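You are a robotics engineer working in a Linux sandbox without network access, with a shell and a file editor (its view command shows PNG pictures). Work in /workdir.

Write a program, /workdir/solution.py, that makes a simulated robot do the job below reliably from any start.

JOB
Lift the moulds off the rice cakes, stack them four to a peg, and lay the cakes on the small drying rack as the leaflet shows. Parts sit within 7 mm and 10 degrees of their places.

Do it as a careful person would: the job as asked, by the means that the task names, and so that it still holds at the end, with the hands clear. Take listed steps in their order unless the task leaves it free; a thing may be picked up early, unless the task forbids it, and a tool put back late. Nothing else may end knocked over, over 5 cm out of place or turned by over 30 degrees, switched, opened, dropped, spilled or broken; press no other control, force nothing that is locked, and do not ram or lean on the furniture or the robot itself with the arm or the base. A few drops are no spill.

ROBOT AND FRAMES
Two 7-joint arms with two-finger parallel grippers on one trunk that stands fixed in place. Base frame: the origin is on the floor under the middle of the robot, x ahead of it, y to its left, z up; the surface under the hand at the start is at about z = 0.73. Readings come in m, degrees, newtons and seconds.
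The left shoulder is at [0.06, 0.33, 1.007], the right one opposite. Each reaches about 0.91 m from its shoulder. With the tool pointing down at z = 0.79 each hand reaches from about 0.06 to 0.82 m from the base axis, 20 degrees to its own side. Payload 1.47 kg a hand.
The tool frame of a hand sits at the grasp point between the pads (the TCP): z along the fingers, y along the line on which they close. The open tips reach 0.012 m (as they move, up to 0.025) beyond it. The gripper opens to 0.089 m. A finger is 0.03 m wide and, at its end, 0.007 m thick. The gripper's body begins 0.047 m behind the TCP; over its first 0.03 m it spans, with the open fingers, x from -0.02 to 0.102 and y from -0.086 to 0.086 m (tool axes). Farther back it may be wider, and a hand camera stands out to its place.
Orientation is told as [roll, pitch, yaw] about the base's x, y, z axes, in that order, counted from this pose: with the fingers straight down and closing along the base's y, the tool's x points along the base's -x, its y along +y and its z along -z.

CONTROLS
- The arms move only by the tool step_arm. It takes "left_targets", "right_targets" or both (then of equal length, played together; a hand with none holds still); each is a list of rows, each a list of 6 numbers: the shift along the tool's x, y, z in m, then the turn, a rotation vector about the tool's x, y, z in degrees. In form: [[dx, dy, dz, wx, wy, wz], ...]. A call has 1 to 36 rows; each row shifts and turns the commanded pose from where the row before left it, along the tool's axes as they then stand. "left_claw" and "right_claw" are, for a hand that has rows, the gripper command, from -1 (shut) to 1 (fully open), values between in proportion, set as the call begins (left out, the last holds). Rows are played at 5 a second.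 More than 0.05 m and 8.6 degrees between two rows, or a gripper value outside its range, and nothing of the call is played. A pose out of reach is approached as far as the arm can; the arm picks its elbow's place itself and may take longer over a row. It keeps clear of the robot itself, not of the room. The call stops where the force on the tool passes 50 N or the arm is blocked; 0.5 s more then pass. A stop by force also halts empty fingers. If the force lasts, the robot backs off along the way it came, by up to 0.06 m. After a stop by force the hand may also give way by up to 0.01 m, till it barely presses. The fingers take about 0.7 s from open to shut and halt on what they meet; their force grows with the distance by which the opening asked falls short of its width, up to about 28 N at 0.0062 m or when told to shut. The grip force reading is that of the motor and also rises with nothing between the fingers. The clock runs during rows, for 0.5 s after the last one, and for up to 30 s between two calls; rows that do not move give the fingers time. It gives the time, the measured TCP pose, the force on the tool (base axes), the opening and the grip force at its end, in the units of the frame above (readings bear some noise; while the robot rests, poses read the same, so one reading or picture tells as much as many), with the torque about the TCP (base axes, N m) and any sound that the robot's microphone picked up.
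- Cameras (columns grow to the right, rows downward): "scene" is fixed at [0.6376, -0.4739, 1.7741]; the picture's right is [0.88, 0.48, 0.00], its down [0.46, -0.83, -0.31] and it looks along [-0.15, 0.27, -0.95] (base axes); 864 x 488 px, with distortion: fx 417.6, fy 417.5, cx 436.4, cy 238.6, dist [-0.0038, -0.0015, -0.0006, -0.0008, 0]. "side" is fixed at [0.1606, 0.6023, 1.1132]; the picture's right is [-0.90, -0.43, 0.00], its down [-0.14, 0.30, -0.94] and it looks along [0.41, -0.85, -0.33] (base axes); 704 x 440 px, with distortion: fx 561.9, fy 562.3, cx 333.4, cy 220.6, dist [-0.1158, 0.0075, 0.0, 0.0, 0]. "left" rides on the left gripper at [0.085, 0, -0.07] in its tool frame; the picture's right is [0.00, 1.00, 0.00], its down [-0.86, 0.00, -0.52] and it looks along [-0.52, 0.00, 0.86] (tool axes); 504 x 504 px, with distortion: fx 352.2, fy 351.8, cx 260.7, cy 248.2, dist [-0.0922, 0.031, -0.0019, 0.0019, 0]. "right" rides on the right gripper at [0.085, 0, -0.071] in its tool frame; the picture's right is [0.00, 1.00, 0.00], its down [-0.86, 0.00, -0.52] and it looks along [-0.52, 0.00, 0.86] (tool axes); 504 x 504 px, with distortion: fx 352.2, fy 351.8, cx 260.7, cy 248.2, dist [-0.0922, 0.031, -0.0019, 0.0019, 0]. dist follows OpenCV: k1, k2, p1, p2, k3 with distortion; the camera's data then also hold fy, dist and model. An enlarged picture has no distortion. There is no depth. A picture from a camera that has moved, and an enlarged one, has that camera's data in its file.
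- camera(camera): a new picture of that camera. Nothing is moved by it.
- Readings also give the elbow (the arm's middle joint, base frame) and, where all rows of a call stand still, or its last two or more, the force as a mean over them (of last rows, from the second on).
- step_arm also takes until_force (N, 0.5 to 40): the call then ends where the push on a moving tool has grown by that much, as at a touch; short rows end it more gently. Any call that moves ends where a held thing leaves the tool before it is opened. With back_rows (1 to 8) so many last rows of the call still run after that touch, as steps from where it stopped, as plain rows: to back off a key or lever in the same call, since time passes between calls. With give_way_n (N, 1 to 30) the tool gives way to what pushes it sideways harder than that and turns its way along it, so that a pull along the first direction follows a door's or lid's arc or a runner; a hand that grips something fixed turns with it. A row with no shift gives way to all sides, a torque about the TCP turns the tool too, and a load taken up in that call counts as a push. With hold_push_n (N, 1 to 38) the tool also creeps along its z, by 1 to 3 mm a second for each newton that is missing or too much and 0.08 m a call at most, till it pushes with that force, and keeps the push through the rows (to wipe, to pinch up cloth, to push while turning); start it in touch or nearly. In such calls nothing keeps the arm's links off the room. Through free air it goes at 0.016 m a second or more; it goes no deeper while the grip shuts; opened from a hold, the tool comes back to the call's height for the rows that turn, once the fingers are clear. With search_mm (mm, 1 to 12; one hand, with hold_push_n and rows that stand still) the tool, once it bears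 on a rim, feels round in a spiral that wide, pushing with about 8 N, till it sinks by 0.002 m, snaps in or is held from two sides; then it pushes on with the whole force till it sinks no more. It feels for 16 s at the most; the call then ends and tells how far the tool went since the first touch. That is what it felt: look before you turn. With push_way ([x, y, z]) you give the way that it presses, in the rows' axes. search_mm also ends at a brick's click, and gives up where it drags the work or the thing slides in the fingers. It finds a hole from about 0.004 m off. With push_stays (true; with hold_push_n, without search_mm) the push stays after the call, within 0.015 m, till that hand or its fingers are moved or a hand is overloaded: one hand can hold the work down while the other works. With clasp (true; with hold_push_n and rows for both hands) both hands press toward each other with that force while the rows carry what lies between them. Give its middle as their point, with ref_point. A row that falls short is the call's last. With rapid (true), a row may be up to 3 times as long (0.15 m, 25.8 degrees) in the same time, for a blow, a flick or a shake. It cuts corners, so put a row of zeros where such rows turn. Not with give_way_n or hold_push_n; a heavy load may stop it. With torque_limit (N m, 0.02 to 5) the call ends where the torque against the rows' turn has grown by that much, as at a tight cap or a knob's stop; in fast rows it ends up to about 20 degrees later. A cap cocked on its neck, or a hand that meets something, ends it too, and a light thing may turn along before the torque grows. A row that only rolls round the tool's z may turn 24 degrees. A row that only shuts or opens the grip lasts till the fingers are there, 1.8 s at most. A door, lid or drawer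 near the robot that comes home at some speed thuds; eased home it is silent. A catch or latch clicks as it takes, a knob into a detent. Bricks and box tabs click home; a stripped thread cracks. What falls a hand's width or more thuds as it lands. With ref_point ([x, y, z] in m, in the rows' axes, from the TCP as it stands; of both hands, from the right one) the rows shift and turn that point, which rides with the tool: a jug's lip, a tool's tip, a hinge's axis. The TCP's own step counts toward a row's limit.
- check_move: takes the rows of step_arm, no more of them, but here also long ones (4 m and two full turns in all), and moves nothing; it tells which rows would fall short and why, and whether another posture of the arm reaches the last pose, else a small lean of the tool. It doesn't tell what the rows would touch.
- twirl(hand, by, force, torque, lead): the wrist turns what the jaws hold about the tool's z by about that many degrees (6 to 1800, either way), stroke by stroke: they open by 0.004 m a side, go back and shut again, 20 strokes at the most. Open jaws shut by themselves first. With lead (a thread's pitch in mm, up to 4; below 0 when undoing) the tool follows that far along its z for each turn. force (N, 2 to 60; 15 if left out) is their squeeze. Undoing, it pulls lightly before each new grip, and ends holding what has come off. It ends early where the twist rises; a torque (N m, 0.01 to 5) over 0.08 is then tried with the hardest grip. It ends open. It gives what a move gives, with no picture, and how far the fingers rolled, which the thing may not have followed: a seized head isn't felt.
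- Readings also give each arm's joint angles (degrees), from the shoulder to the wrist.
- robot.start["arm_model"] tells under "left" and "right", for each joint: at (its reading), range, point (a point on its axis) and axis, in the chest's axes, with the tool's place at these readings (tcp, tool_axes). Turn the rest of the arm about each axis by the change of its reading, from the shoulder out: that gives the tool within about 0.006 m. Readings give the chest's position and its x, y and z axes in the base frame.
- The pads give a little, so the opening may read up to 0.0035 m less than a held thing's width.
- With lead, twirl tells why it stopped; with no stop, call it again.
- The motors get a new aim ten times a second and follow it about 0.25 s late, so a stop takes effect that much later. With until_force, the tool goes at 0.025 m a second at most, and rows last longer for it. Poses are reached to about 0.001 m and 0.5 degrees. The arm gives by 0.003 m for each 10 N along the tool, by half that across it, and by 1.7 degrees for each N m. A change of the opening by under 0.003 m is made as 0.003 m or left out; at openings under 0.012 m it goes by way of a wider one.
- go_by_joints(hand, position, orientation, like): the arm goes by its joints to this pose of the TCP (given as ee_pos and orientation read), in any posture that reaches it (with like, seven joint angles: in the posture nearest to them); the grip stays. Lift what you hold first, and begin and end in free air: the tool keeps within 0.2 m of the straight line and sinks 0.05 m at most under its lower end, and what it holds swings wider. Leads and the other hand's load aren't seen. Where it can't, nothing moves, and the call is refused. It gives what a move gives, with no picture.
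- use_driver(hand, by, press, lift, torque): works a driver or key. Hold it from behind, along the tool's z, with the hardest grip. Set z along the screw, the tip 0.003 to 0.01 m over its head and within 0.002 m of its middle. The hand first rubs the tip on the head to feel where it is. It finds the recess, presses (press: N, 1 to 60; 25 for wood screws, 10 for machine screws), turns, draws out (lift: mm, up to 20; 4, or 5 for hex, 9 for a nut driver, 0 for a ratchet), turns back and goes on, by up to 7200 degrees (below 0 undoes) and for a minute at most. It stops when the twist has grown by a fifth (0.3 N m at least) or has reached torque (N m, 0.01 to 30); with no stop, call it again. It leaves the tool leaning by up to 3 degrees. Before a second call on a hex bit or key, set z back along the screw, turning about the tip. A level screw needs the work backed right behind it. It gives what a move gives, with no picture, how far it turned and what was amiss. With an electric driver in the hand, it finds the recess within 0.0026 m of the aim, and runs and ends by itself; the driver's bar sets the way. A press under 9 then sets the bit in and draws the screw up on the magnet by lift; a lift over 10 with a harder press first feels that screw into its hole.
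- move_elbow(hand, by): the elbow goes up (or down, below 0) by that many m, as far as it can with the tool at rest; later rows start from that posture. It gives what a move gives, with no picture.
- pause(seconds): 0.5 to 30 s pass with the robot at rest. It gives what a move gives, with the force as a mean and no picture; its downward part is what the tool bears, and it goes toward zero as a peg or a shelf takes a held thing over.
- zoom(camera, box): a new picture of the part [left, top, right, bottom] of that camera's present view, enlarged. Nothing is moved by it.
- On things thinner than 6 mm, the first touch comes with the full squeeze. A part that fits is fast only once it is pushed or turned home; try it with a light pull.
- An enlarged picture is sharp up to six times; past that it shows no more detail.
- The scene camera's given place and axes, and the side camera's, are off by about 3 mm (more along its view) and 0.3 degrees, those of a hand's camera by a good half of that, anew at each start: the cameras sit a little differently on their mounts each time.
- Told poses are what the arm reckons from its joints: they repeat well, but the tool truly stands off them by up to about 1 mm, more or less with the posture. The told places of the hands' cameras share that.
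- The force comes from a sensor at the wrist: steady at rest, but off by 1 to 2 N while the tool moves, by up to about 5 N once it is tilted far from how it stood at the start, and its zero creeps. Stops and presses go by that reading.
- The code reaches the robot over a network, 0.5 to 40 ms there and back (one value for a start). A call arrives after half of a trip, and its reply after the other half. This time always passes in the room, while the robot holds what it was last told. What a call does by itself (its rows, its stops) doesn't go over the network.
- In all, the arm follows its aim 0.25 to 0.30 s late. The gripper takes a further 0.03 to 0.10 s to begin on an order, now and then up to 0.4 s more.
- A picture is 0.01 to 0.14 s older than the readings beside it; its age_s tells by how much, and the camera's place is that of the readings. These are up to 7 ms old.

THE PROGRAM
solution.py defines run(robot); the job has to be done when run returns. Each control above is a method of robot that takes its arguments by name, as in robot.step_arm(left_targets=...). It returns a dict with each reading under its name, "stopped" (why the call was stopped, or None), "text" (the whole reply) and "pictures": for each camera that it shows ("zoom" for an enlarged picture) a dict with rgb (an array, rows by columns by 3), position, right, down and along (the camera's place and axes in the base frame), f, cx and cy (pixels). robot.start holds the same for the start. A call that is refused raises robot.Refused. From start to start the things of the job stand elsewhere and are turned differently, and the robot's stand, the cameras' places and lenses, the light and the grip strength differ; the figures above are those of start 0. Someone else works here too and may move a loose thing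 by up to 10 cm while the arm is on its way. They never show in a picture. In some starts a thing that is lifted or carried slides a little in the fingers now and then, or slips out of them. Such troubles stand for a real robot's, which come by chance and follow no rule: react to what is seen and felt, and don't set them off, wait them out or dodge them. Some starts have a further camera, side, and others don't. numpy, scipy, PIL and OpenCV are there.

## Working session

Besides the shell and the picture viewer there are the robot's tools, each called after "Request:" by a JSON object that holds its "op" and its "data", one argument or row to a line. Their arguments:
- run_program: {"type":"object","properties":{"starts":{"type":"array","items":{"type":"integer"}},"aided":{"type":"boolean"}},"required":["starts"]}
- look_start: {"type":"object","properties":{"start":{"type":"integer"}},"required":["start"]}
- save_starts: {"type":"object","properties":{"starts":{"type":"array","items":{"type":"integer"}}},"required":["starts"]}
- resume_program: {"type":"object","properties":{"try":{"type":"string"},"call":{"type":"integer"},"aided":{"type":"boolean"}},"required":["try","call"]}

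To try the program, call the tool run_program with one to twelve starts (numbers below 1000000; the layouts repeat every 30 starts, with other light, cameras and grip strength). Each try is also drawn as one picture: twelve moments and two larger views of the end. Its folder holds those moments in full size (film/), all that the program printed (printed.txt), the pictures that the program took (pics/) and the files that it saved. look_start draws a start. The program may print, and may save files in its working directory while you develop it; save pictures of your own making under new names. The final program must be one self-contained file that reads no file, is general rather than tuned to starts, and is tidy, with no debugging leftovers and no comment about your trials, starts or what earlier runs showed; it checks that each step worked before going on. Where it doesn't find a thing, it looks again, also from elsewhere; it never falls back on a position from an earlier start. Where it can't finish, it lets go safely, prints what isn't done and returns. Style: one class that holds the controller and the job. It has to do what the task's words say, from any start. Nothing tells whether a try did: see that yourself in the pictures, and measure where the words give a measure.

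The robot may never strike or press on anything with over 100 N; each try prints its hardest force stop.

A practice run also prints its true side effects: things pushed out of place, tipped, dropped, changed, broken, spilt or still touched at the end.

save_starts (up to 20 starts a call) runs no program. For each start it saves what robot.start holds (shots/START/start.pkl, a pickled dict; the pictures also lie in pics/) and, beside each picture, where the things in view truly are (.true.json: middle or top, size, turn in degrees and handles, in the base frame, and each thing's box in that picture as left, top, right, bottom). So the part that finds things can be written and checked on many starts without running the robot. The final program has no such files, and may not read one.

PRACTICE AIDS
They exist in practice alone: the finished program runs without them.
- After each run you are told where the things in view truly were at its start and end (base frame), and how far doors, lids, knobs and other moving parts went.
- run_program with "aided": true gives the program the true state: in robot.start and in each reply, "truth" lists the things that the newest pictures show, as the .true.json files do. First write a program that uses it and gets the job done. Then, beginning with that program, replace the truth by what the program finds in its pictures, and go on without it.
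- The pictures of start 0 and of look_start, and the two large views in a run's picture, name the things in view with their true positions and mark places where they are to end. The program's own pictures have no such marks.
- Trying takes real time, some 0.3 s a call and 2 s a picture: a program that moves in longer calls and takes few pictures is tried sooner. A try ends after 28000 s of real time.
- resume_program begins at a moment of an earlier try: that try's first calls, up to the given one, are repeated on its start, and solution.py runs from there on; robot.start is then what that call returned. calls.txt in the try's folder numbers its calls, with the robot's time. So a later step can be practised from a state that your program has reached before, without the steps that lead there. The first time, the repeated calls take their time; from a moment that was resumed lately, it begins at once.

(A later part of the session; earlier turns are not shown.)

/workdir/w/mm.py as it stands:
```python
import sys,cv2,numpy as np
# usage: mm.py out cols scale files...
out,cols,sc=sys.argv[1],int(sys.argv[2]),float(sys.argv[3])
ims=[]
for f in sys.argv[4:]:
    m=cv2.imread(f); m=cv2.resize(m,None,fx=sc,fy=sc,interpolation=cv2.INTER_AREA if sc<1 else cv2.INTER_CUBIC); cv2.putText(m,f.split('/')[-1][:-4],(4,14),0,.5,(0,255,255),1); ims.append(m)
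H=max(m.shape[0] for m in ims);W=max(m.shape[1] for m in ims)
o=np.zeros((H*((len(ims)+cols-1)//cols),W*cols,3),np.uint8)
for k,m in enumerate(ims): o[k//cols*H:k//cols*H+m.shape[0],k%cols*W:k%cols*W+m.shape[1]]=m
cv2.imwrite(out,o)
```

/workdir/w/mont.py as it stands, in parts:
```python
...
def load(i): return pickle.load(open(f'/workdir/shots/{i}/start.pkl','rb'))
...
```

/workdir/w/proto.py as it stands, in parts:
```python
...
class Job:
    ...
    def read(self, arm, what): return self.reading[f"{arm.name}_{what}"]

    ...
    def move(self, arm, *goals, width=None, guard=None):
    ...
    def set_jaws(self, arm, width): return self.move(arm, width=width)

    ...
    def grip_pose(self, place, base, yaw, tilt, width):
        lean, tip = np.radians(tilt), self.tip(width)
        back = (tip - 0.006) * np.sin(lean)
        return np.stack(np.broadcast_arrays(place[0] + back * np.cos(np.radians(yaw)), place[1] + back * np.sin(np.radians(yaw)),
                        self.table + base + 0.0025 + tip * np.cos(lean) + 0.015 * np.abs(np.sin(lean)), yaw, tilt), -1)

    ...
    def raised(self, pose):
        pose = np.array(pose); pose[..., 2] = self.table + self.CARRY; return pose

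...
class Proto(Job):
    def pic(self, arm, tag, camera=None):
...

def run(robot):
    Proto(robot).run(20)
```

View /workdir/runs/008_start7/film.png

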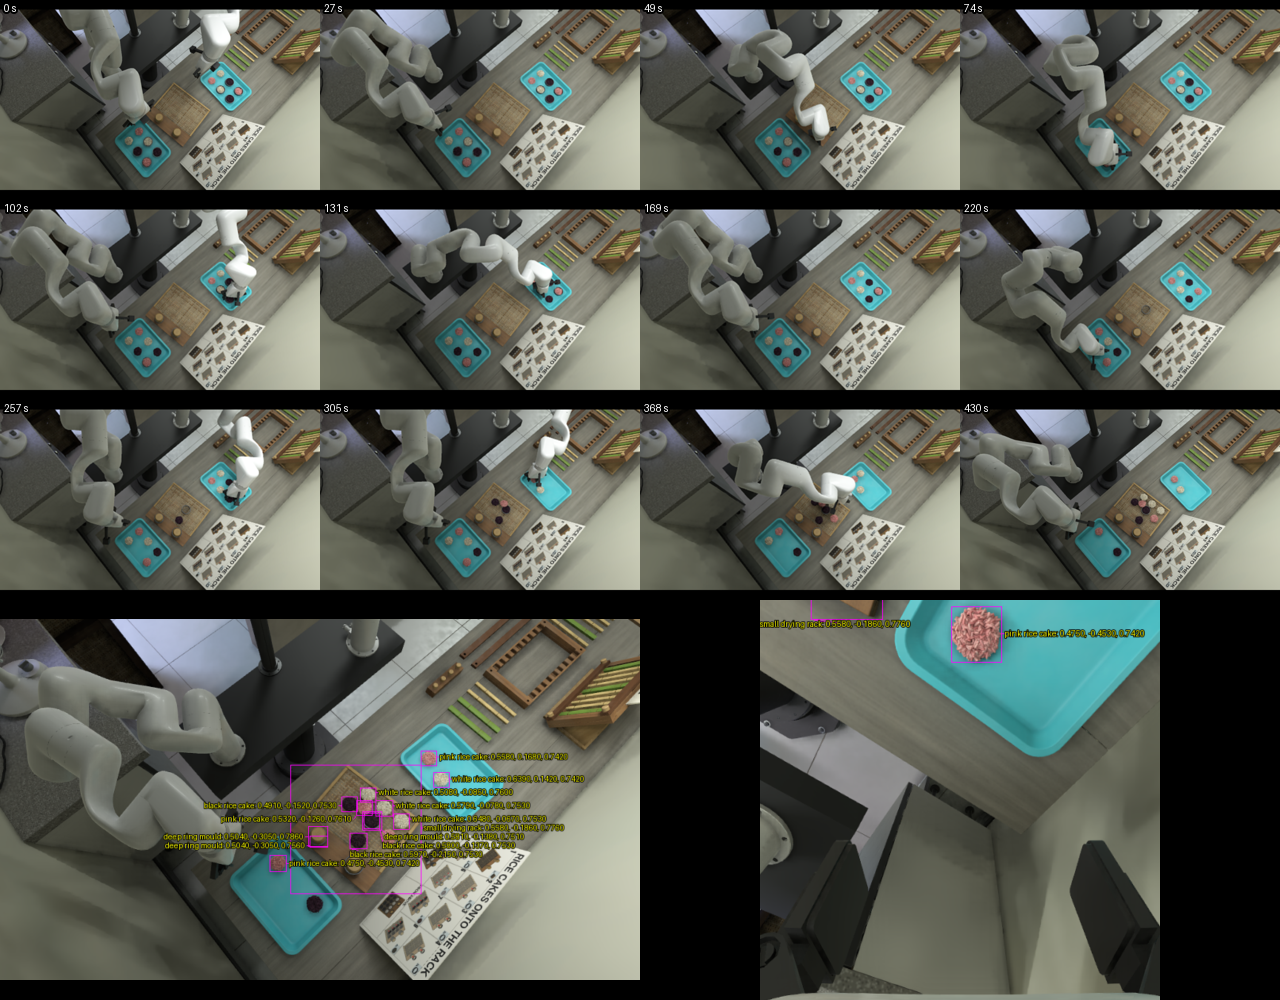

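```bash
cd /workdir; for s in 0 7 2; do ls -l --time-style=full-iso runs/008_start$s/001_tray.png runs/008_start$s/printed.txt | cut -c30-; done; python3 - <<'E'
import re
for s in (0,7,2):
    L=open(f'runs/008_start{s}/printed.txt').read().split('\n')
    print('==',s); cur=None
    for l in L:
        if l.startswith('PLAN'):
            if cur: print(cur)
            cur=re.search(r"kind='(\w+)'",l).group(1)+' '
        m=re.search(r"n=(\d+).* w([\d.]+) g([\d.-]+) J",l)
        if m and cur: cur+=f"{float(m.group(2))*1000:.1f}/{m.group(3)}{'*' if 'left the tool' in l else ''} "
    print(cur)
E
grep '^  mv l' runs/008_start7/printed.txt | sed 's/F\[.*J\[/J[/' | cut -c1-200 | head -40
```

```text
24 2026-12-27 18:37:02.616744542 +0000 runs/008_start0/001_tray.png
49 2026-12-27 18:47:51.288775552 +0000 runs/008_start0/printed.txt
74 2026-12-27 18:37:03.344744577 +0000 runs/008_start7/001_tray.png
67 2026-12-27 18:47:43.091741255 +0000 runs/008_start7/printed.txt
37 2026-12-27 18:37:01.776744502 +0000 runs/008_start2/001_tray.png
87 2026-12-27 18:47:29.985512765 +0000 runs/008_start2/printed.txt
== 0
mould 70.8/0.0 70.8/0.1 58.0/18.5 58.0/18.6 58.0/19.5 65.9/0.1 65.9/0.1 
mould 71.3/0.0 71.3/0.1 57.5/16.5 57.5/16.6 57.5/16.9 65.9/0.0 65.9/0.1 
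mould 70.8/0.2 70.8/0.1 57.5/16.8 57.5/16.8 57.5/16.4 65.9/0.1 65.9/0.1 
mould 70.8/0.1 70.8/0.0 58.8/16.8 58.8/15.9 58.8/16.6 65.9/0.0 65.9/0.1 
mould 71.3/0.1 71.3/0.0 58.8/18.5 58.8/18.1 58.8/18.9 65.9/0.0 65.9/0.0 
mould 71.3/0.1 71.3/0.1 58.8/18.3 58.8/18.5 58.8/18.3 65.9/0.0 65.9/0.0 
mould 71.3/0.0 71.3/0.1 58.0/16.5 58.0/16.5 58.0/16.5 65.9/0.1 66.4/0.0 
mould 66.4/0.0 70.8/0.0 70.8/0.0 58.8/17.0 58.8/16.7 58.8/16.4 65.9/0.0 65.9/0.0 
black 65.9/0.0 63.1/0.1 63.1/0.1 44.4/3.1 44.0/2.1 44.0/2.3 56.0/0.1 56.0/0.0 
black 64.0/0.1 64.0/0.0 45.6/1.1 45.6/1.4 45.6/1.2 56.4/0.2 56.4/0.0 
black 64.4/0.1 64.4/0.1 44.4/1.3 44.4/1.1 44.4/1.3 56.4/0.1 56.4/0.1 
black 64.4/0.0 64.4/0.0 44.8/2.8 44.4/1.9 44.4/1.2 56.4/0.1 56.4/0.1 
pink 64.4/0.0 64.4/0.1 44.0/14.9 44.8/0.2* 88.8/0.0 
pink 64.0/0.1 64.0/0.1 45.6/1.9 45.6/1.2 45.6/0.9 55.6/0.0 55.6/0.1 
pink 63.6/0.1 63.6/0.0 46.1/3.4* 45.6/0.8 45.6/0.6 56.4/0.0 56.4/0.1 
pink 64.4/0.1 64.4/0.1 46.1/1.1* 46.1/0.9 46.1/1.0 55.6/0.0 55.6/0.0 
white 63.6/0.1 63.6/0.1 45.6/2.3 45.6/1.8 45.6/1.7 56.0/0.1 56.0/0.1 
white 64.0/0.0 64.0/0.1 45.2/3.4 44.4/1.3 44.4/1.2 56.4/0.2 56.4/0.1 
white 64.4/0.1 64.4/0.0 46.3/4.0* 45.6/1.5 45.6/1.5 56.4/0.1 56.4/0.0 
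white 64.4/0.0 64.4/0.0 44.8/3.0 44.8/1.1 44.8/1.6 55.6/0.1 55.6/0.1 88.3/0.0 88.3/0.1 
== 7
mould 70.8/0.0 70.8/0.0 58.4/16.8 58.4/16.5 58.4/17.1 65.6/0.1 65.6/0.1 
mould 70.8/0.0 70.8/0.0 58.0/16.6 58.0/16.8 58.0/16.9 65.6/0.0 65.6/0.0 
mould 70.4/0.1 70.4/0.1 58.8/16.5 58.8/16.6 58.8/15.8 66.0/0.0 66.0/0.1 
mould 66.0/0.0 70.8/0.0 70.8/0.1 58.4/18.6 58.4/18.9 58.4/19.1 65.6/0.0 65.6/0.0 
mould 65.6/0.0 71.2/0.0 71.2/0.0 58.8/16.7 58.8/16.6 58.8/17.3 66.0/0.0 66.0/0.1 
mould 66.0/0.0 70.4/0.0 70.4/0.0 58.4/15.9 58.4/15.9 58.4/16.0 65.6/0.0 65.6/0.0 
mould 65.6/0.1 70.8/0.1 70.8/0.1 58.4/16.5 58.4/16.7 58.4/16.4 65.6/0.0 65.6/0.0 
mould 65.6/0.1 70.8/0.1 70.8/0.0 58.8/16.2 58.8/17.1 58.8/16.5 66.0/0.1 66.0/0.1 
black 66.0/0.1 65.6/0.1 65.6/0.0 45.6/2.2 45.2/1.3 45.2/1.6 56.0/0.1 56.0/0.0 
black 64.0/0.0 64.0/0.0 45.6/1.8 44.4/0.1* 88.4/0.1 
black 88.4/0.1 63.2/0.0 63.2/0.1 45.6/1.4 45.6/1.2 45.6/1.5 56.4/0.2 56.4/0.1 
black 64.4/0.1 64.4/0.1 45.2/3.0 45.2/1.9 45.2/1.5 56.0/0.1 56.0/0.1 
pink 64.0/0.1 64.0/0.0 45.6/2.6 45.6/1.5 45.6/1.5 56.4/0.1 56.4/0.0 
pink 64.4/0.2 64.4/0.1 45.2/0.7 45.2/0.0 45.2/0.1 56.4/0.1 56.4/0.1 
pink 56.4/0.0 63.6/0.1 63.6/0.0 45.6/1.9 45.2/1.4 45.2/1.4 56.0/0.0 56.0/0.1 
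pink 64.0/0.1 64.0/0.2 45.6/3.7 46.0/0.1* 88.8/0.0 
white 64.0/0.0 64.0/0.0 45.6/2.0 45.2/1.1 45.6/2.0 56.4/0.1 56.4/0.0 
white 64.4/0.0 64.4/0.1 44.0/10.8 45.2/0.0* 88.8/0.0 
white 64.0/0.1 64.0/0.1 45.6/2.0 45.6/1.3 45.6/1.2 56.4/0.1 56.4/0.0 
white 64.4/0.1 64.4/0.0 54.4/0.6 45.2/1.7 45.2/1.3 56.0/0.0 56.0/0.0 88.8/0.0 88.8/0.0 
== 2
mould 70.7/0.1 70.7/0.2 57.9/17.4 57.9/17.3 57.9/16.4 66.4/0.0 66.4/0.0 
mould 71.2/0.1 71.2/0.2 58.9/16.8 58.9/16.5 58.9/16.5 65.9/0.1 65.9/0.0 
mould 70.7/0.0 70.7/0.1 58.4/18.5 58.4/18.9 58.4/18.5 65.6/0.0 65.6/0.0 
mould 70.7/0.1 70.7/0.1 57.9/18.0 57.9/18.6 57.9/17.6 65.9/0.0 65.9/0.1 
mould 71.2/0.1 71.2/0.2 57.9/16.8 57.9/16.8 57.9/16.9 65.6/0.0 65.6/0.1 
mould 70.4/0.0 70.4/0.1 57.9/16.2 57.9/16.8 57.9/16.8 65.6/0.1 65.6/0.0 
mould 70.4/0.0 70.4/0.0 58.9/16.5 58.9/15.9 58.9/16.8 65.9/0.0 65.9/0.1 
mould 70.7/0.1 70.7/0.1 58.9/16.4 58.9/16.4 58.9/17.1 65.9/0.0 65.9/0.2 
black 63.2/0.1 63.2/0.0 45.6/1.9 45.6/1.2 45.6/1.1 55.7/0.1 55.7/0.0 
black 63.7/0.1 63.7/0.0 45.1/2.0 45.1/1.2 45.1/1.5 56.0/0.0 56.0/0.0 
black 64.0/0.1 64.0/0.1 45.6/2.2 45.6/1.4 45.6/1.2 55.7/0.0 55.7/0.0 
black 63.7/0.1 63.7/0.1 46.1/1.7 45.6/1.3 45.6/1.1 55.7/0.1 55.7/0.1 
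pink 63.7/0.0 63.7/0.0 45.1/1.5 45.1/2.0 45.1/1.7 56.0/0.0 56.0/0.1 
pink 64.0/0.0 64.0/0.0 46.1/2.4 45.6/1.4 46.1/1.5 55.7/0.0 55.7/0.0 
pink 63.7/0.0 63.7/0.1 45.6/1.6 45.1/1.7 45.1/0.8 56.0/0.0 56.0/0.0 
pink 64.0/0.0 64.0/0.0 46.1/1.9 44.8/0.2* 88.8/0.0 
white 64.0/0.0 64.0/0.0 45.6/2.3 45.6/0.8 45.6/1.2 56.3/0.1 56.3/0.1 
white 64.3/0.1 64.3/0.1 45.6/1.6 45.6/1.5 45.6/1.2 56.3/0.1 56.3/0.0 
white 64.3/0.2 64.3/0.1 45.6/1.0 45.6/0.9 45.6/1.4 56.3/0.0 56.3/0.1 
white 64.3/0.0 64.3/0.0 45.1/1.5 45.1/1.6 45.1/1.1 56.0/0.0 56.0/0.0 88.8/0.1 88.8/0.0 
  mv l t=2.8 rt=2.9 n=10 [ 0.6693  0.2127  0.95   45.8919  0.    ] err [-0.2  0.4  0.4] 0.2 J[3.1, 31.3, 10.8, 77.3, -5.9, 72.1, -119.9] el[0.2549, 0.309, 1.231] rel57  
  mv l t=6.9 rt=3.9 n=17 [  0.605    0.2003   0.95   155.8919  12.    ] err [-0.6 -0.3  0.4] 0.3 J[13.5, 9.7, -0.8, 111.4, 3.2, 47.0, -13.5] el[0.159, 0.3069, 1.2872] rel169  
  mv l t=10.9 rt=3.7 n=17 [  0.6386   0.1441   0.95   265.8919   0.    ] err [-0.4  0.2 -0.5] 0.4 J[26.9, 28.5, -12.0, 81.8, 5.9, 70.6, 100.1] el[0.2302, 0.2559, 1.2399] rel284  
  mv l t=14.3 rt=2.9 n=14 [  0.33     0.484    1.     265.8919   0.    ] err [-1.1  0.5  0.3] 0.2 J[8.8, -39.2, -30.6, 140.5, -19.6, 75.5, 75.0] el[-0.0841, 0.3792, 1.2629] rel236  
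  mv l t=97.5 rt=4.3 n=19 [  0.7222   0.1389   0.86   133.7239  15.    ] err [-2.1 -0.6 -1.5] 0.2 J[22.3, 40.4, -11.0, 81.9, 20.5, 47.0, -44.3] el[0.2759, 0.252, 1.1969] rel150  
  mv l t=102.3 rt=4.5 n=21 [  0.7222   0.1389   0.7603 133.7239  15.    ] err [-2.5 -0.2 -1.2] 0.1 J[20.5, 49.4, -7.6, 83.5, 22.7, 36.3, -47.3] el[0.3029, 0.2469, 1.158] rel150  
  mv l t=103.5 rt=2.4 n=1 [  0.7222   0.1389   0.7603 133.7239  15.    ] err [-2.4 -0.2 -0.9] 0.1 J[20.5, 49.4, -7.6, 83.5, 22.7, 36.3, -47.3] el[0.3029, 0.2469, 1.158] rel150  
  mv l t=107.9 rt=6.7 n=19 [  0.5012  -0.3017   0.86   132.4587  15.    ] err [-4.2 -0.  -1.6] 0.4 J[60.7, 61.1, -11.2, 46.5, 8.9, 58.1, 4.9] el[0.206, 0.09, 1.1041] rel188  
  mv l t=111.5 rt=5.2 n=15 [  0.5012  -0.3017   0.7903 132.4587  15.    ] err [-1.2  0.8  0.5] 0.5 J[60.2, 66.8, -10.4, 47.1, 9.0, 52.4, 5.3] el[0.2121, 0.0831, 1.0751] rel188  
  mv l t=112.6 rt=1.1 n=1 [  0.5012  -0.3017   0.7903 132.4587  15.    ] err [-1.1  0.8  0.7] 0.5 J[60.2, 66.7, -10.4, 47.1, 9.0, 52.4, 5.3] el[0.2121, 0.0831, 1.0751] rel188  
  mv l t=114.0 rt=1.2 n=4 [  0.5012  -0.3017   0.86   132.4587  15.    ] err [-0.4  1.1  0.4] 0.5 J[59.7, 62.7, -10.4, 42.9, 8.1, 60.5, 5.6] el[0.211, 0.089, 1.0949] rel188  
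  mv l t=119.7 rt=4.6 n=23 [  0.33     0.484    1.     132.4587   0.    ] err [-1.4 -0.3  4.7] 0.1 J[28.5, -49.2, -42.8, 138.5, -31.2, 83.1, -46.0] el[-0.0958, 0.455, 1.228] rel103  
  mv l t=146.9 rt=3.0 n=13 [  0.6421   0.2306   0.86   117.4847  15.    ] err [-0.   0.2 -1.6] 0.5 J[48.1, 35.4, -50.2, 102.7, 49.4, 55.4, -87.1] el[0.2222, 0.2099, 1.2261] rel127  
  mv l t=151.8 rt=3.7 n=21 [  0.6421   0.2306   0.7603 117.4847  15.    ] err [-0.3  1.  -1. ] 0.5 J[42.4, 44.8, -41.6, 103.3, 59.3, 47.1, -94.9] el[0.257, 0.198, 1.187] rel127  
  mv l t=153.5 rt=2.6 n=1 [  0.6421   0.2306   0.7603 117.4847  15.    ] err [-0.2  1.  -1. ] 0.5 J[42.4, 44.8, -41.6, 103.3, 59.3, 47.1, -94.9] el[0.257, 0.198, 1.187] rel127  
  mv l t=158.2 rt=6.9 n=20 [  0.5021  -0.3011   0.86   117.4587  15.    ] err [-0.2  0.8 -2.8] 0.3 J[69.7, 67.3, -41.1, 43.1, 43.7, 64.8, -22.0] el[0.191, 0.074, 1.083] rel172  
  mv l t=161.2 rt=4.4 n=12 [  0.5021  -0.3011   0.8053 117.4587  15.    ] err [-0.2  0.6 -0.4] 0.2 J[70.1, 70.4, -39.0, 45.9, 44.3, 59.0, -23.2] el[0.19, 0.0692, 1.0671] rel172 stopped in row 12 (left
  mv l t=162.6 rt=1.6 n=1 [  0.5019  -0.3005   0.8049 117.3     15.    ] err [-0.1  0.   0. ] 0.2 J[70.1, 70.4, -39.0, 45.9, 44.3, 59.0, -23.2] el[0.1891, 0.0691, 1.067] rel172  
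  mv l t=164.0 rt=1.3 n=4 [  0.5019  -0.3005   0.86   117.3     15.    ] err [-0.2  0.1 -0.3] 0.2 J[69.2, 66.7, -39.3, 43.0, 41.8, 64.6, -21.4] el[0.1929, 0.0749, 1.085] rel172  
  mv l t=169.5 rt=4.1 n=23 [  0.33    0.484   1.    117.3     0.   ] err [ 0.8  1.2 -0.9] 0.3 J[47.5, -65.6, -50.4, 136.9, -44.7, 95.2, -47.2] el[-0.0811, 0.544, 1.1582] rel88  
  mv l t=194.3 rt=3.8 n=15 [  0.7276   0.2253   0.86   125.832   15.    ] err [1.2 0.3 0.7] 0.3 J[144.1, -61.9, -113.0, 79.5, -51.3, 61.3, -22.8] el[0.3059, 0.4481, 1.1268] rel135  
  mv l t=199.1 rt=4.2 n=21 [  0.7276   0.2253   0.7603 125.832   15.    ] err [1.1 0.4 0.4] 0.3 J[145.8, -69.9, -119.1, 80.7, -57.7, 52.5, -21.2] el[0.321, 0.451, 1.0842] rel135  
  mv l t=200.7 rt=2.1 n=1 [  0.7276   0.2253   0.7603 125.832   15.    ] err [1.1 0.4 0.5] 0.3 J[145.8, -69.9, -119.1, 80.7, -57.7, 52.5, -21.2] el[0.321, 0.451, 1.0842] rel135  
  mv l t=204.4 rt=6.9 n=21 [  0.5017  -0.3013   0.86   124.9587  15.    ] err [ 69.5 167.6  -0.3] 0.5 J[175.2, -80.0, -90.5, 79.4, -85.2, 76.7, 20.3] el[0.352, 0.302, 1.057] rel180  [('left hand out o
  mv l t=205.2 rt=1.7 n=36 [  0.5053  -0.2925   0.8224 124.9661  15.0263] err [ 66.5 159.1  38.2] 0.6 J[175.2, -78.9, -91.8, 79.5, -84.0, 75.6, 20.2] el[0.3509, 0.3022, 1.0621] rel179  [('left hand ou
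  mv l t=206.2 rt=1.2 n=1 [  0.5718  -0.1334   0.8606 125.      15.6   ] err [ 0.5  0.1 -0.5] 0.2 J[175.2, -78.9, -91.8, 79.4, -84.1, 75.6, 20.3] el[0.3509, 0.3022, 1.0621] rel167  [('heard', 'thud')]
  mv l t=207.4 rt=1.1 n=3 [  0.5718  -0.1334   0.86   125.      15.6   ] err [ 0.5  0.2 -1.1] 0.2 J[175.2, -79.0, -91.9, 79.5, -84.1, 75.5, 20.3] el[0.3509, 0.302, 1.0611] rel167  
  mv l t=212.5 rt=4.2 n=20 [  0.33    0.484   1.    125.      0.   ] err [-2.8 -1.3  1.3] 0.3 J[72.5, -92.5, -45.9, 133.4, -58.0, 122.6, -20.3] el[0.008, 0.6218, 1.031] rel95  
  mv l t=250.9 rt=3.4 n=16 [  0.7222   0.1398   0.86   126.2239  15.    ] err [ 0.9 -0.2 -0.6] 0.1 J[150.4, -86.4, -83.2, 74.5, -86.1, 82.8, -8.5] el[0.3401, 0.4291, 1.032] rel142  
  mv l t=255.7 rt=4.3 n=21 [  0.7222   0.1398   0.7626 126.2239  15.    ] err [-0.1  0.6 -0.9] 0.1 J[149.3, -94.2, -88.9, 76.4, -92.2, 75.3, -8.4] el[0.338, 0.434, 0.9859] rel142  
  mv l t=257.2 rt=1.9 n=1 [  0.7222   0.1398   0.7626 126.2239  15.    ] err [-0.2  0.6 -0.5] 0.1 J[149.2, -94.2, -88.9, 76.5, -92.2, 75.3, -8.3] el[0.338, 0.4339, 0.987] rel142  
  mv l t=260.5 rt=5.1 n=17 [  0.5251  -0.2215   0.86   130.1287  15.    ] err [50.1 92.5 -1.2] 1.0 J[175.4, -78.8, -91.8, 79.1, -84.8, 76.8, 24.1] el[0.351, 0.3009, 1.062] rel180  [('left hand out of 
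  mv l t=261.3 rt=1.6 n=29 [  0.5251  -0.2215   0.7741 130.1287  15.    ] err [49.8 92.4 84. ] 1.1 J[175.3, -78.9, -91.8, 79.2, -84.9, 76.6, 24.1] el[0.351, 0.3009, 1.062] rel180  [('left hand out of 
  mv l t=262.4 rt=1.7 n=1 [  0.5749  -0.1291   0.8581 129.      15.    ] err [-0.1  0.   0. ] 0.5 J[175.3, -78.9, -91.8, 79.3, -84.9, 76.6, 24.7] el[0.351, 0.3009, 1.062] rel171  
  mv l t=263.5 rt=1.4 n=3 [  0.5749  -0.1291   0.86   129.      15.    ] err [-0.1 -0.1  0.1] 0.5 J[175.3, -78.7, -91.7, 79.2, -84.8, 76.7, 24.7] el[0.3509, 0.3009, 1.0631] rel171  
  mv l t=266.7 rt=2.9 n=12 [ 0.646   0.2312  0.86   64.9847 15.    ] err [-2.  -0.  -0.7] 0.5 J[135.4, -85.1, -82.5, 83.8, -71.1, 93.6, -73.5] el[0.3039, 0.4979, 1.039] rel75  
  mv l t=271.6 rt=4.4 n=21 [ 0.646   0.2312  0.7626 64.9847 15.    ] err [-1.6  0.4 -0.6] 0.5 J[134.3, -93.3, -88.5, 86.2, -78.6, 87.0, -74.5] el[0.3018, 0.503, 0.992] rel75  
  mv l t=272.6 rt=2.3 n=1 [ 0.646   0.2312  0.7626 64.9847 15.    ] err [-1.5  0.5 -0.1] 0.5 J[134.3, -93.2, -88.5, 86.2, -78.6, 87.0, -74.5] el[0.3018, 0.503, 0.992] rel75  
  mv l t=276.5 rt=5.5 n=19 [ 0.4613 -0.2305  0.86   65.2467 15.    ] err [34.6 84.8  0.4] 0.3 J[175.3, -79.3, -90.3, 81.5, -70.2, 79.2, -38.4] el[0.3511, 0.3012, 1.0609] rel120  [('left hand out of re
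  mv l t=277.4 rt=1.4 n=27 [ 0.4613 -0.2305  0.7741 65.2467 15.    ] err [34.4 85.  84.9] 0.3 J[175.3, -79.4, -90.4, 81.6, -70.3, 79.1, -38.4] el[0.3509, 0.3009, 1.06] rel120  [('left hand out of reac
```

```bash
cd /workdir; python3 - <<'E'
import pickle,numpy as np
np.set_printoptions(precision=4,suppress=True,linewidth=200)
s=pickle.load(open('shots/0/start.pkl','rb'))
for h in ('left','right'):
    for k,v in s['arm_model'][h].items(): print(h,k,np.array(v).tolist())
print([k for k in s])
print(s['arm_model'].keys())
E
cat runs/008_start0/calls.txt | head -30; ls runs/008_start0 | head -20; du -sh runs; df -h /workdir
```

```text
left at [29.13, 2.65, 6.37, 106.82, -0.39, 70.64, -144.48]
left range [[-175.0, 175.0], [-116.0, 118.0], [-175.0, 175.0], [-3.0, 181.0], [-175.0, 175.0], [-95.0, 178.0], [-175.0, 175.0]]
left point [[0.06, 0.33, 0.0], [0.06, 0.33, 0.0], [0.0718, 0.3234, 0.2927], [0.1145, 0.293, 0.2903], [0.3984, 0.0903, 0.2493], [0.3984, 0.0903, 0.2493], [0.4601, 0.0462, 0.1522]]
left axis [[0.0, 0.0, -1.0], [0.4868, 0.8735, 0.0], [-0.0403, 0.0225, -0.9989], [0.5806, 0.8142, -0.0051], [-0.7668, 0.5488, 0.333], [0.5824, 0.8129, 0.0013], [0.0005, -0.002, 1.0]]
left slides [False, False, False, False, False, False, False]
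left tcp [0.46, 0.0465, 0.0024]
left tool_axes [[-1.0, 0.0017, 0.0005], [0.0017, 1.0, 0.002], [-0.0005, 0.002, -1.0]]
right at [-76.34, -22.02, 50.53, 121.96, 17.6, 73.23, 146.85]
right range [[-175.0, 175.0], [-116.0, 118.0], [-175.0, 175.0], [-3.0, 181.0], [-175.0, 175.0], [-95.0, 178.0], [-175.0, 175.0]]
right point [[0.06, -0.33, 0.0], [0.06, -0.33, 0.0], [0.0341, -0.2233, 0.2716], [0.0807, -0.2437, 0.2841], [0.3859, -0.4152, 0.2561], [0.3859, -0.4152, 0.2561], [0.4495, -0.4568, 0.1591]]
right axis [[0.0, 0.0, 1.0], [0.9717, 0.2362, 0.0], [-0.0886, 0.3643, 0.9271], [0.4486, 0.8456, -0.2894], [0.8014, -0.5239, -0.2885], [0.5472, 0.837, 0.0001], [0.0002, 0.0, -1.0]]
right slides [False, False, False, False, False, False, False]
right tcp [0.4495, -0.4568, 0.0093]
right tool_axes [[-1.0, 0.0005, -0.0002], [0.0005, 1.0, 0.0], [0.0002, 0.0, -1.0]]
['stopped', 'text', 'clock', 'left_ee_pos', 'left_orientation', 'left_wrist_force', 'left_torque', 'left_grip_width', 'left_grasp_force', 'left_joint angles', 'left_elbow', 'right_ee_pos', 'right_orientation', 'right_wrist_force', 'right_torque', 'right_grip_width', 'right_grasp_force', 'right_joint angles', 'right_elbow', 'chest position', 'chest axes', 'pictures', 'arm_model']
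dict_keys(['left', 'right'])
1 2.0 s step_arm
2 2.0 s camera
3 6.0 s step_arm
4 6.0 s camera
5 10.0 s step_arm
6 10.0 s camera
7 13.2 s step_arm
8 15.4 s step_arm
9 15.4 s camera
10 19.4 s step_arm
11 19.4 s camera
12 23.4 s step_arm
13 23.4 s camera
14 25.6 s step_arm
15 28.4 s step_arm
16 28.4 s camera
17 32.6 s step_arm
18 32.6 s camera
19 37.6 s step_arm
20 38.6 s step_arm
21 38.6 s camera
22 42.6 s step_arm
23 42.6 s camera
24 47.0 s step_arm
25 47.1 s camera
26 48.4 s step_arm
27 49.9 s step_arm
28 50.0 s camera
29 53.0 s step_arm
30 53.1 s camera
001_tray.pkl
001_tray.png
002_tray.pkl
002_tray.png
003_tray.pkl
003_tray.png
004_tray.pkl
004_tray.png
005_tray.pkl
005_tray.png
006_tray.pkl
006_tray.png
007_rack.pkl
007_rack.png
008_hover.pkl
008_hover.png
009_grip.pkl
009_grip.png
010_carry.pkl
010_carry.png
378M	runs
Filesystem      Size  Used Avail Use% Mounted on
/dev/vda        252G  2.0G   80G   3% /
```

```bash
cd /workdir; ls runs/008_start0 | grep png | grep -B3 -A0 'lost.png' ; ls runs/008_start7 | grep png | grep -B2 'lost.png'; ls runs/008_start2 | grep png | grep -B2 'lost.png'; F=""; for s in 0 7 2; do for f in $(ls runs/008_start$s | grep png | grep -B2 'lost.png' | grep png); do F="$F runs/008_start$s/$f"; done; done; python3 w/mm.py w/a.png 6 0.62 $F
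```

```text
067_after.png
068_hover.png
069_grip.png
070_lost.png
053_hover.png
054_grip.png
055_lost.png
--
083_hover.png
084_grip.png
085_lost.png
--
093_hover.png
094_grip.png
095_lost.png
083_hover.png
084_grip.png
085_lost.png
```

View /workdir/w/a.png

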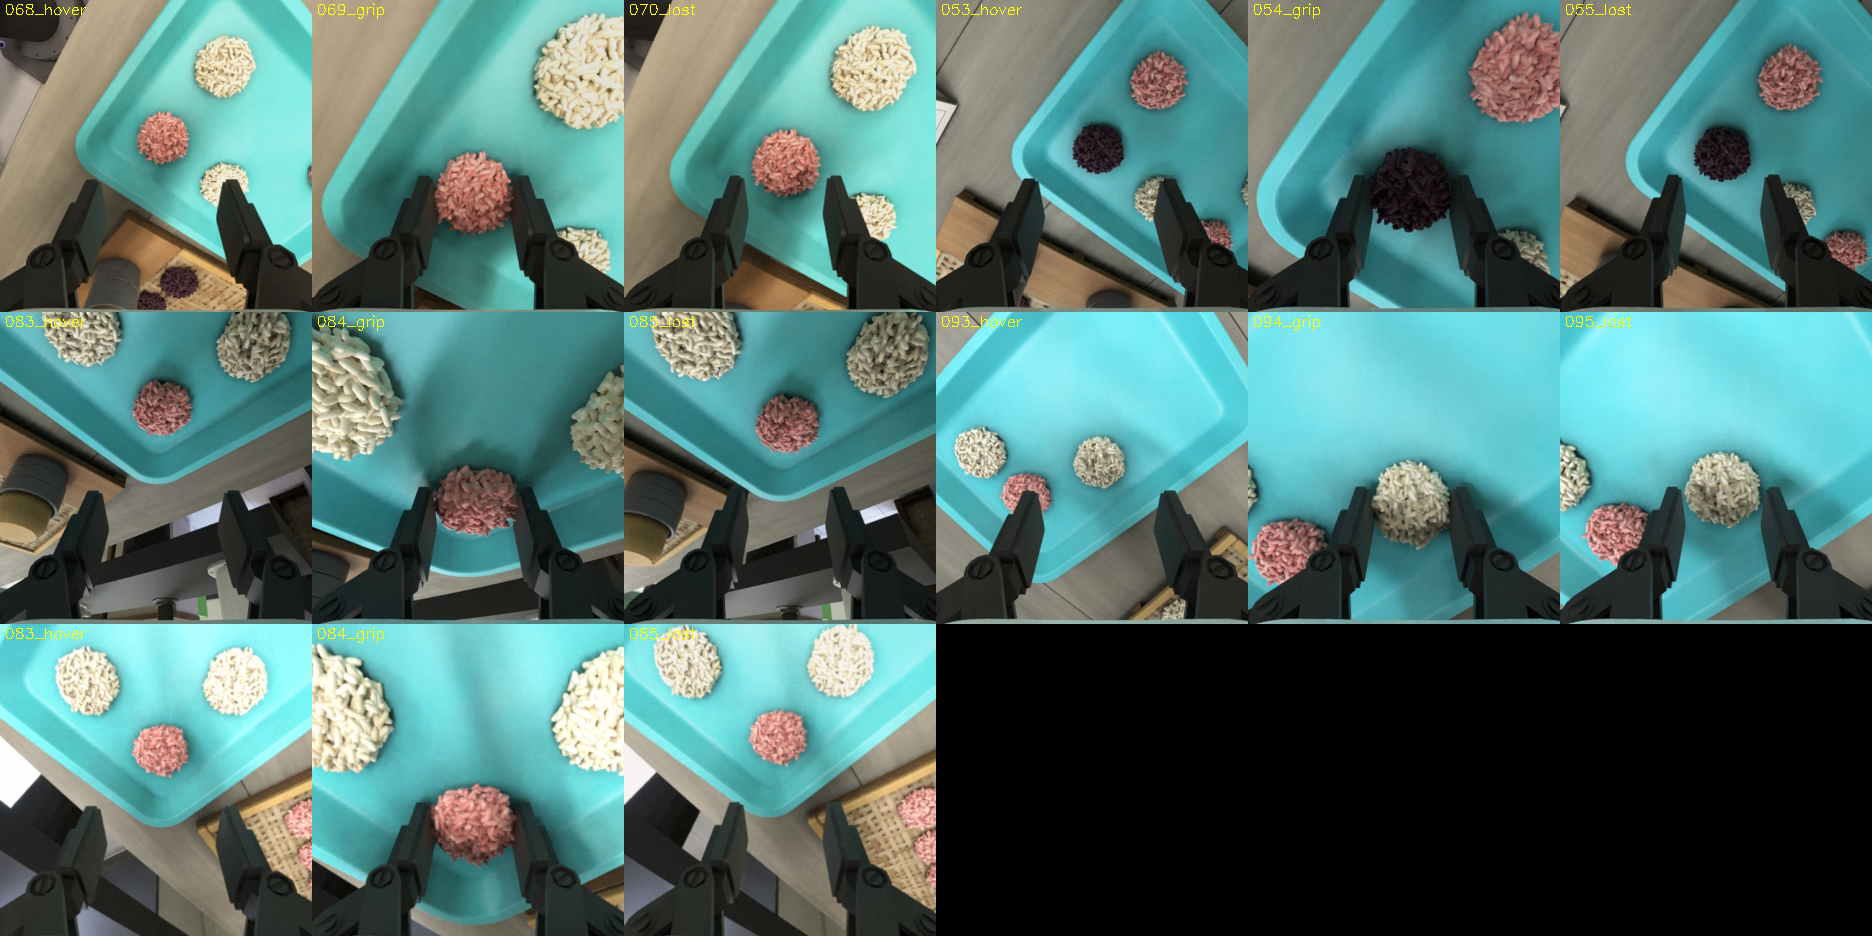

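```bash
cd /workdir; python3 - <<'E'
s=open('w/proto.py').read()
s=s[:s.index("def run(robot):\n    Proto")]
s+='''
class Exp(Proto):
    def elbow(self, arm, by=0.4):
        t=time.time()
        try:
            r=self.reading=self.robot.move_elbow(hand=arm.name, by=by)
        except self.robot.Refused as e:
            print('REFUSED', e); return
        print('ELBOW', round(time.time()-t,1), r['clock'], self.read(arm,'ee_pos'), arm.pose, self.read(arm,'orientation'), self.read(arm,'joint angles'), self.read(arm,'elbow'), r['text'].split('\\n')[-1])
    def wait(self, arm, s=0.6):
        r=self.reading=self.robot.pause(seconds=s)
        print('   pause', r['clock'], self.read(arm,'grip_width'), self.read(arm,'grasp_force'), self.read(arm,'wrist_force'))
    def run(self):
        self.n = 0; self.note = None
        th = self.reading['truth']; th = list({(t['name'], tuple(t['centre'])): t for t in th}.values())
        rack = [t for t in th if 'rack' in t['name']][0]; self.rack = np.r_[rack['centre'][:2], np.radians(rack['yaw'])]
        rings = [np.array(t['centre'][:2]) for t in th if 'mould' in t['name']]
        cakes = [(t['name'], np.array(t['centre'][:2])) for t in th if 'cake' in t['name']]
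        L=sorted([c for c in cakes if c[1][1]>self.rack[1]],key=lambda c:c[1][0])[:2]
        R=sorted([c for c in cakes if c[1][1]<self.rack[1]],key=lambda c:c[1][0])[:2]
        for a in self.arms: self.elbow(a)
        def where(name, p):
            c=[t for t in self.truth if t['name']==name and np.linalg.norm(np.array(t['centre'][:2])-p)<0.04]
            return (np.array(c[0]['centre'][:2]), c[0]) if c else (p, None)
        if self.rack[0]>0.6:
            for arm,(name,p),last in zip([self.arms[0]]*2+[self.arms[1]]*2, L+R, (0.041,0.035,0.026,0.0)):
                print('CAKE',name,p,last)
                g=self.grip_pose(p,0.003,135.,0.,0.045)
                self.move(arm,self.raised(g),width=0.064); self.elbow(arm); self.pic(arm,'hover')
                self.move(arm,g,guard=3); self.pic(arm,'open')
                for w in list(np.arange(0.0505,0.02,-0.0031))+[0.0]:
                    if w<last: break
                    print(' ask',w); self.set_jaws(arm,w); self.wait(arm); self.wait(arm)
                self.pic(arm,'grip'); self.set_jaws(arm,0.064); self.wait(arm); self.pic(arm,'open2')
                print(where(name,p)[1])
                self.move(arm,self.raised(g)); self.pic(arm,'after')
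                if name==L[1][0] and arm is self.arms[0]: self.move(arm,np.r_[0.45,0.45,1.0,135,0]); self.elbow(arm)
        else:
            arm=self.arms[1]; C=[list(c) for c in R]
            for k in range(24):
                w=(0.045,0.043,0.041)[k%3]; tilt=(0,15)[k//3%2]; name,p=C[k//6%2]
                self.move(arm,self.raised(self.grip_pose(p,0.003,135.,tilt,w)),width=0.064); self.pic(arm,'hover')
                p,t=where(name,p); C[k//6%2][1]=p
                g=self.grip_pose(p,0.003,135.,tilt,w)
                print('TRY',k,w,tilt,t)
                self.move(arm,self.raised(g)); self.move(arm,g,guard=3); self.set_jaws(arm,w); self.wait(arm)
                ok=self.move(arm,self.raised(g),self.raised(g)+[0,0.2,0,0,0],self.raised(g)); self.pic(arm,'carry'); print('HELD',ok,where(name,p)[1])
                if ok: self.move(arm,g+[0,0,0.0005,0,0],guard=4)
                self.set_jaws(arm,0.058); self.move(arm,self.raised(arm.pose))
def run(robot):
    Exp(robot).run()
'''
open('solution.py','w').write(s); open('w/exp_grip.py','w').write(s)
E
```

```text
(no output)
```

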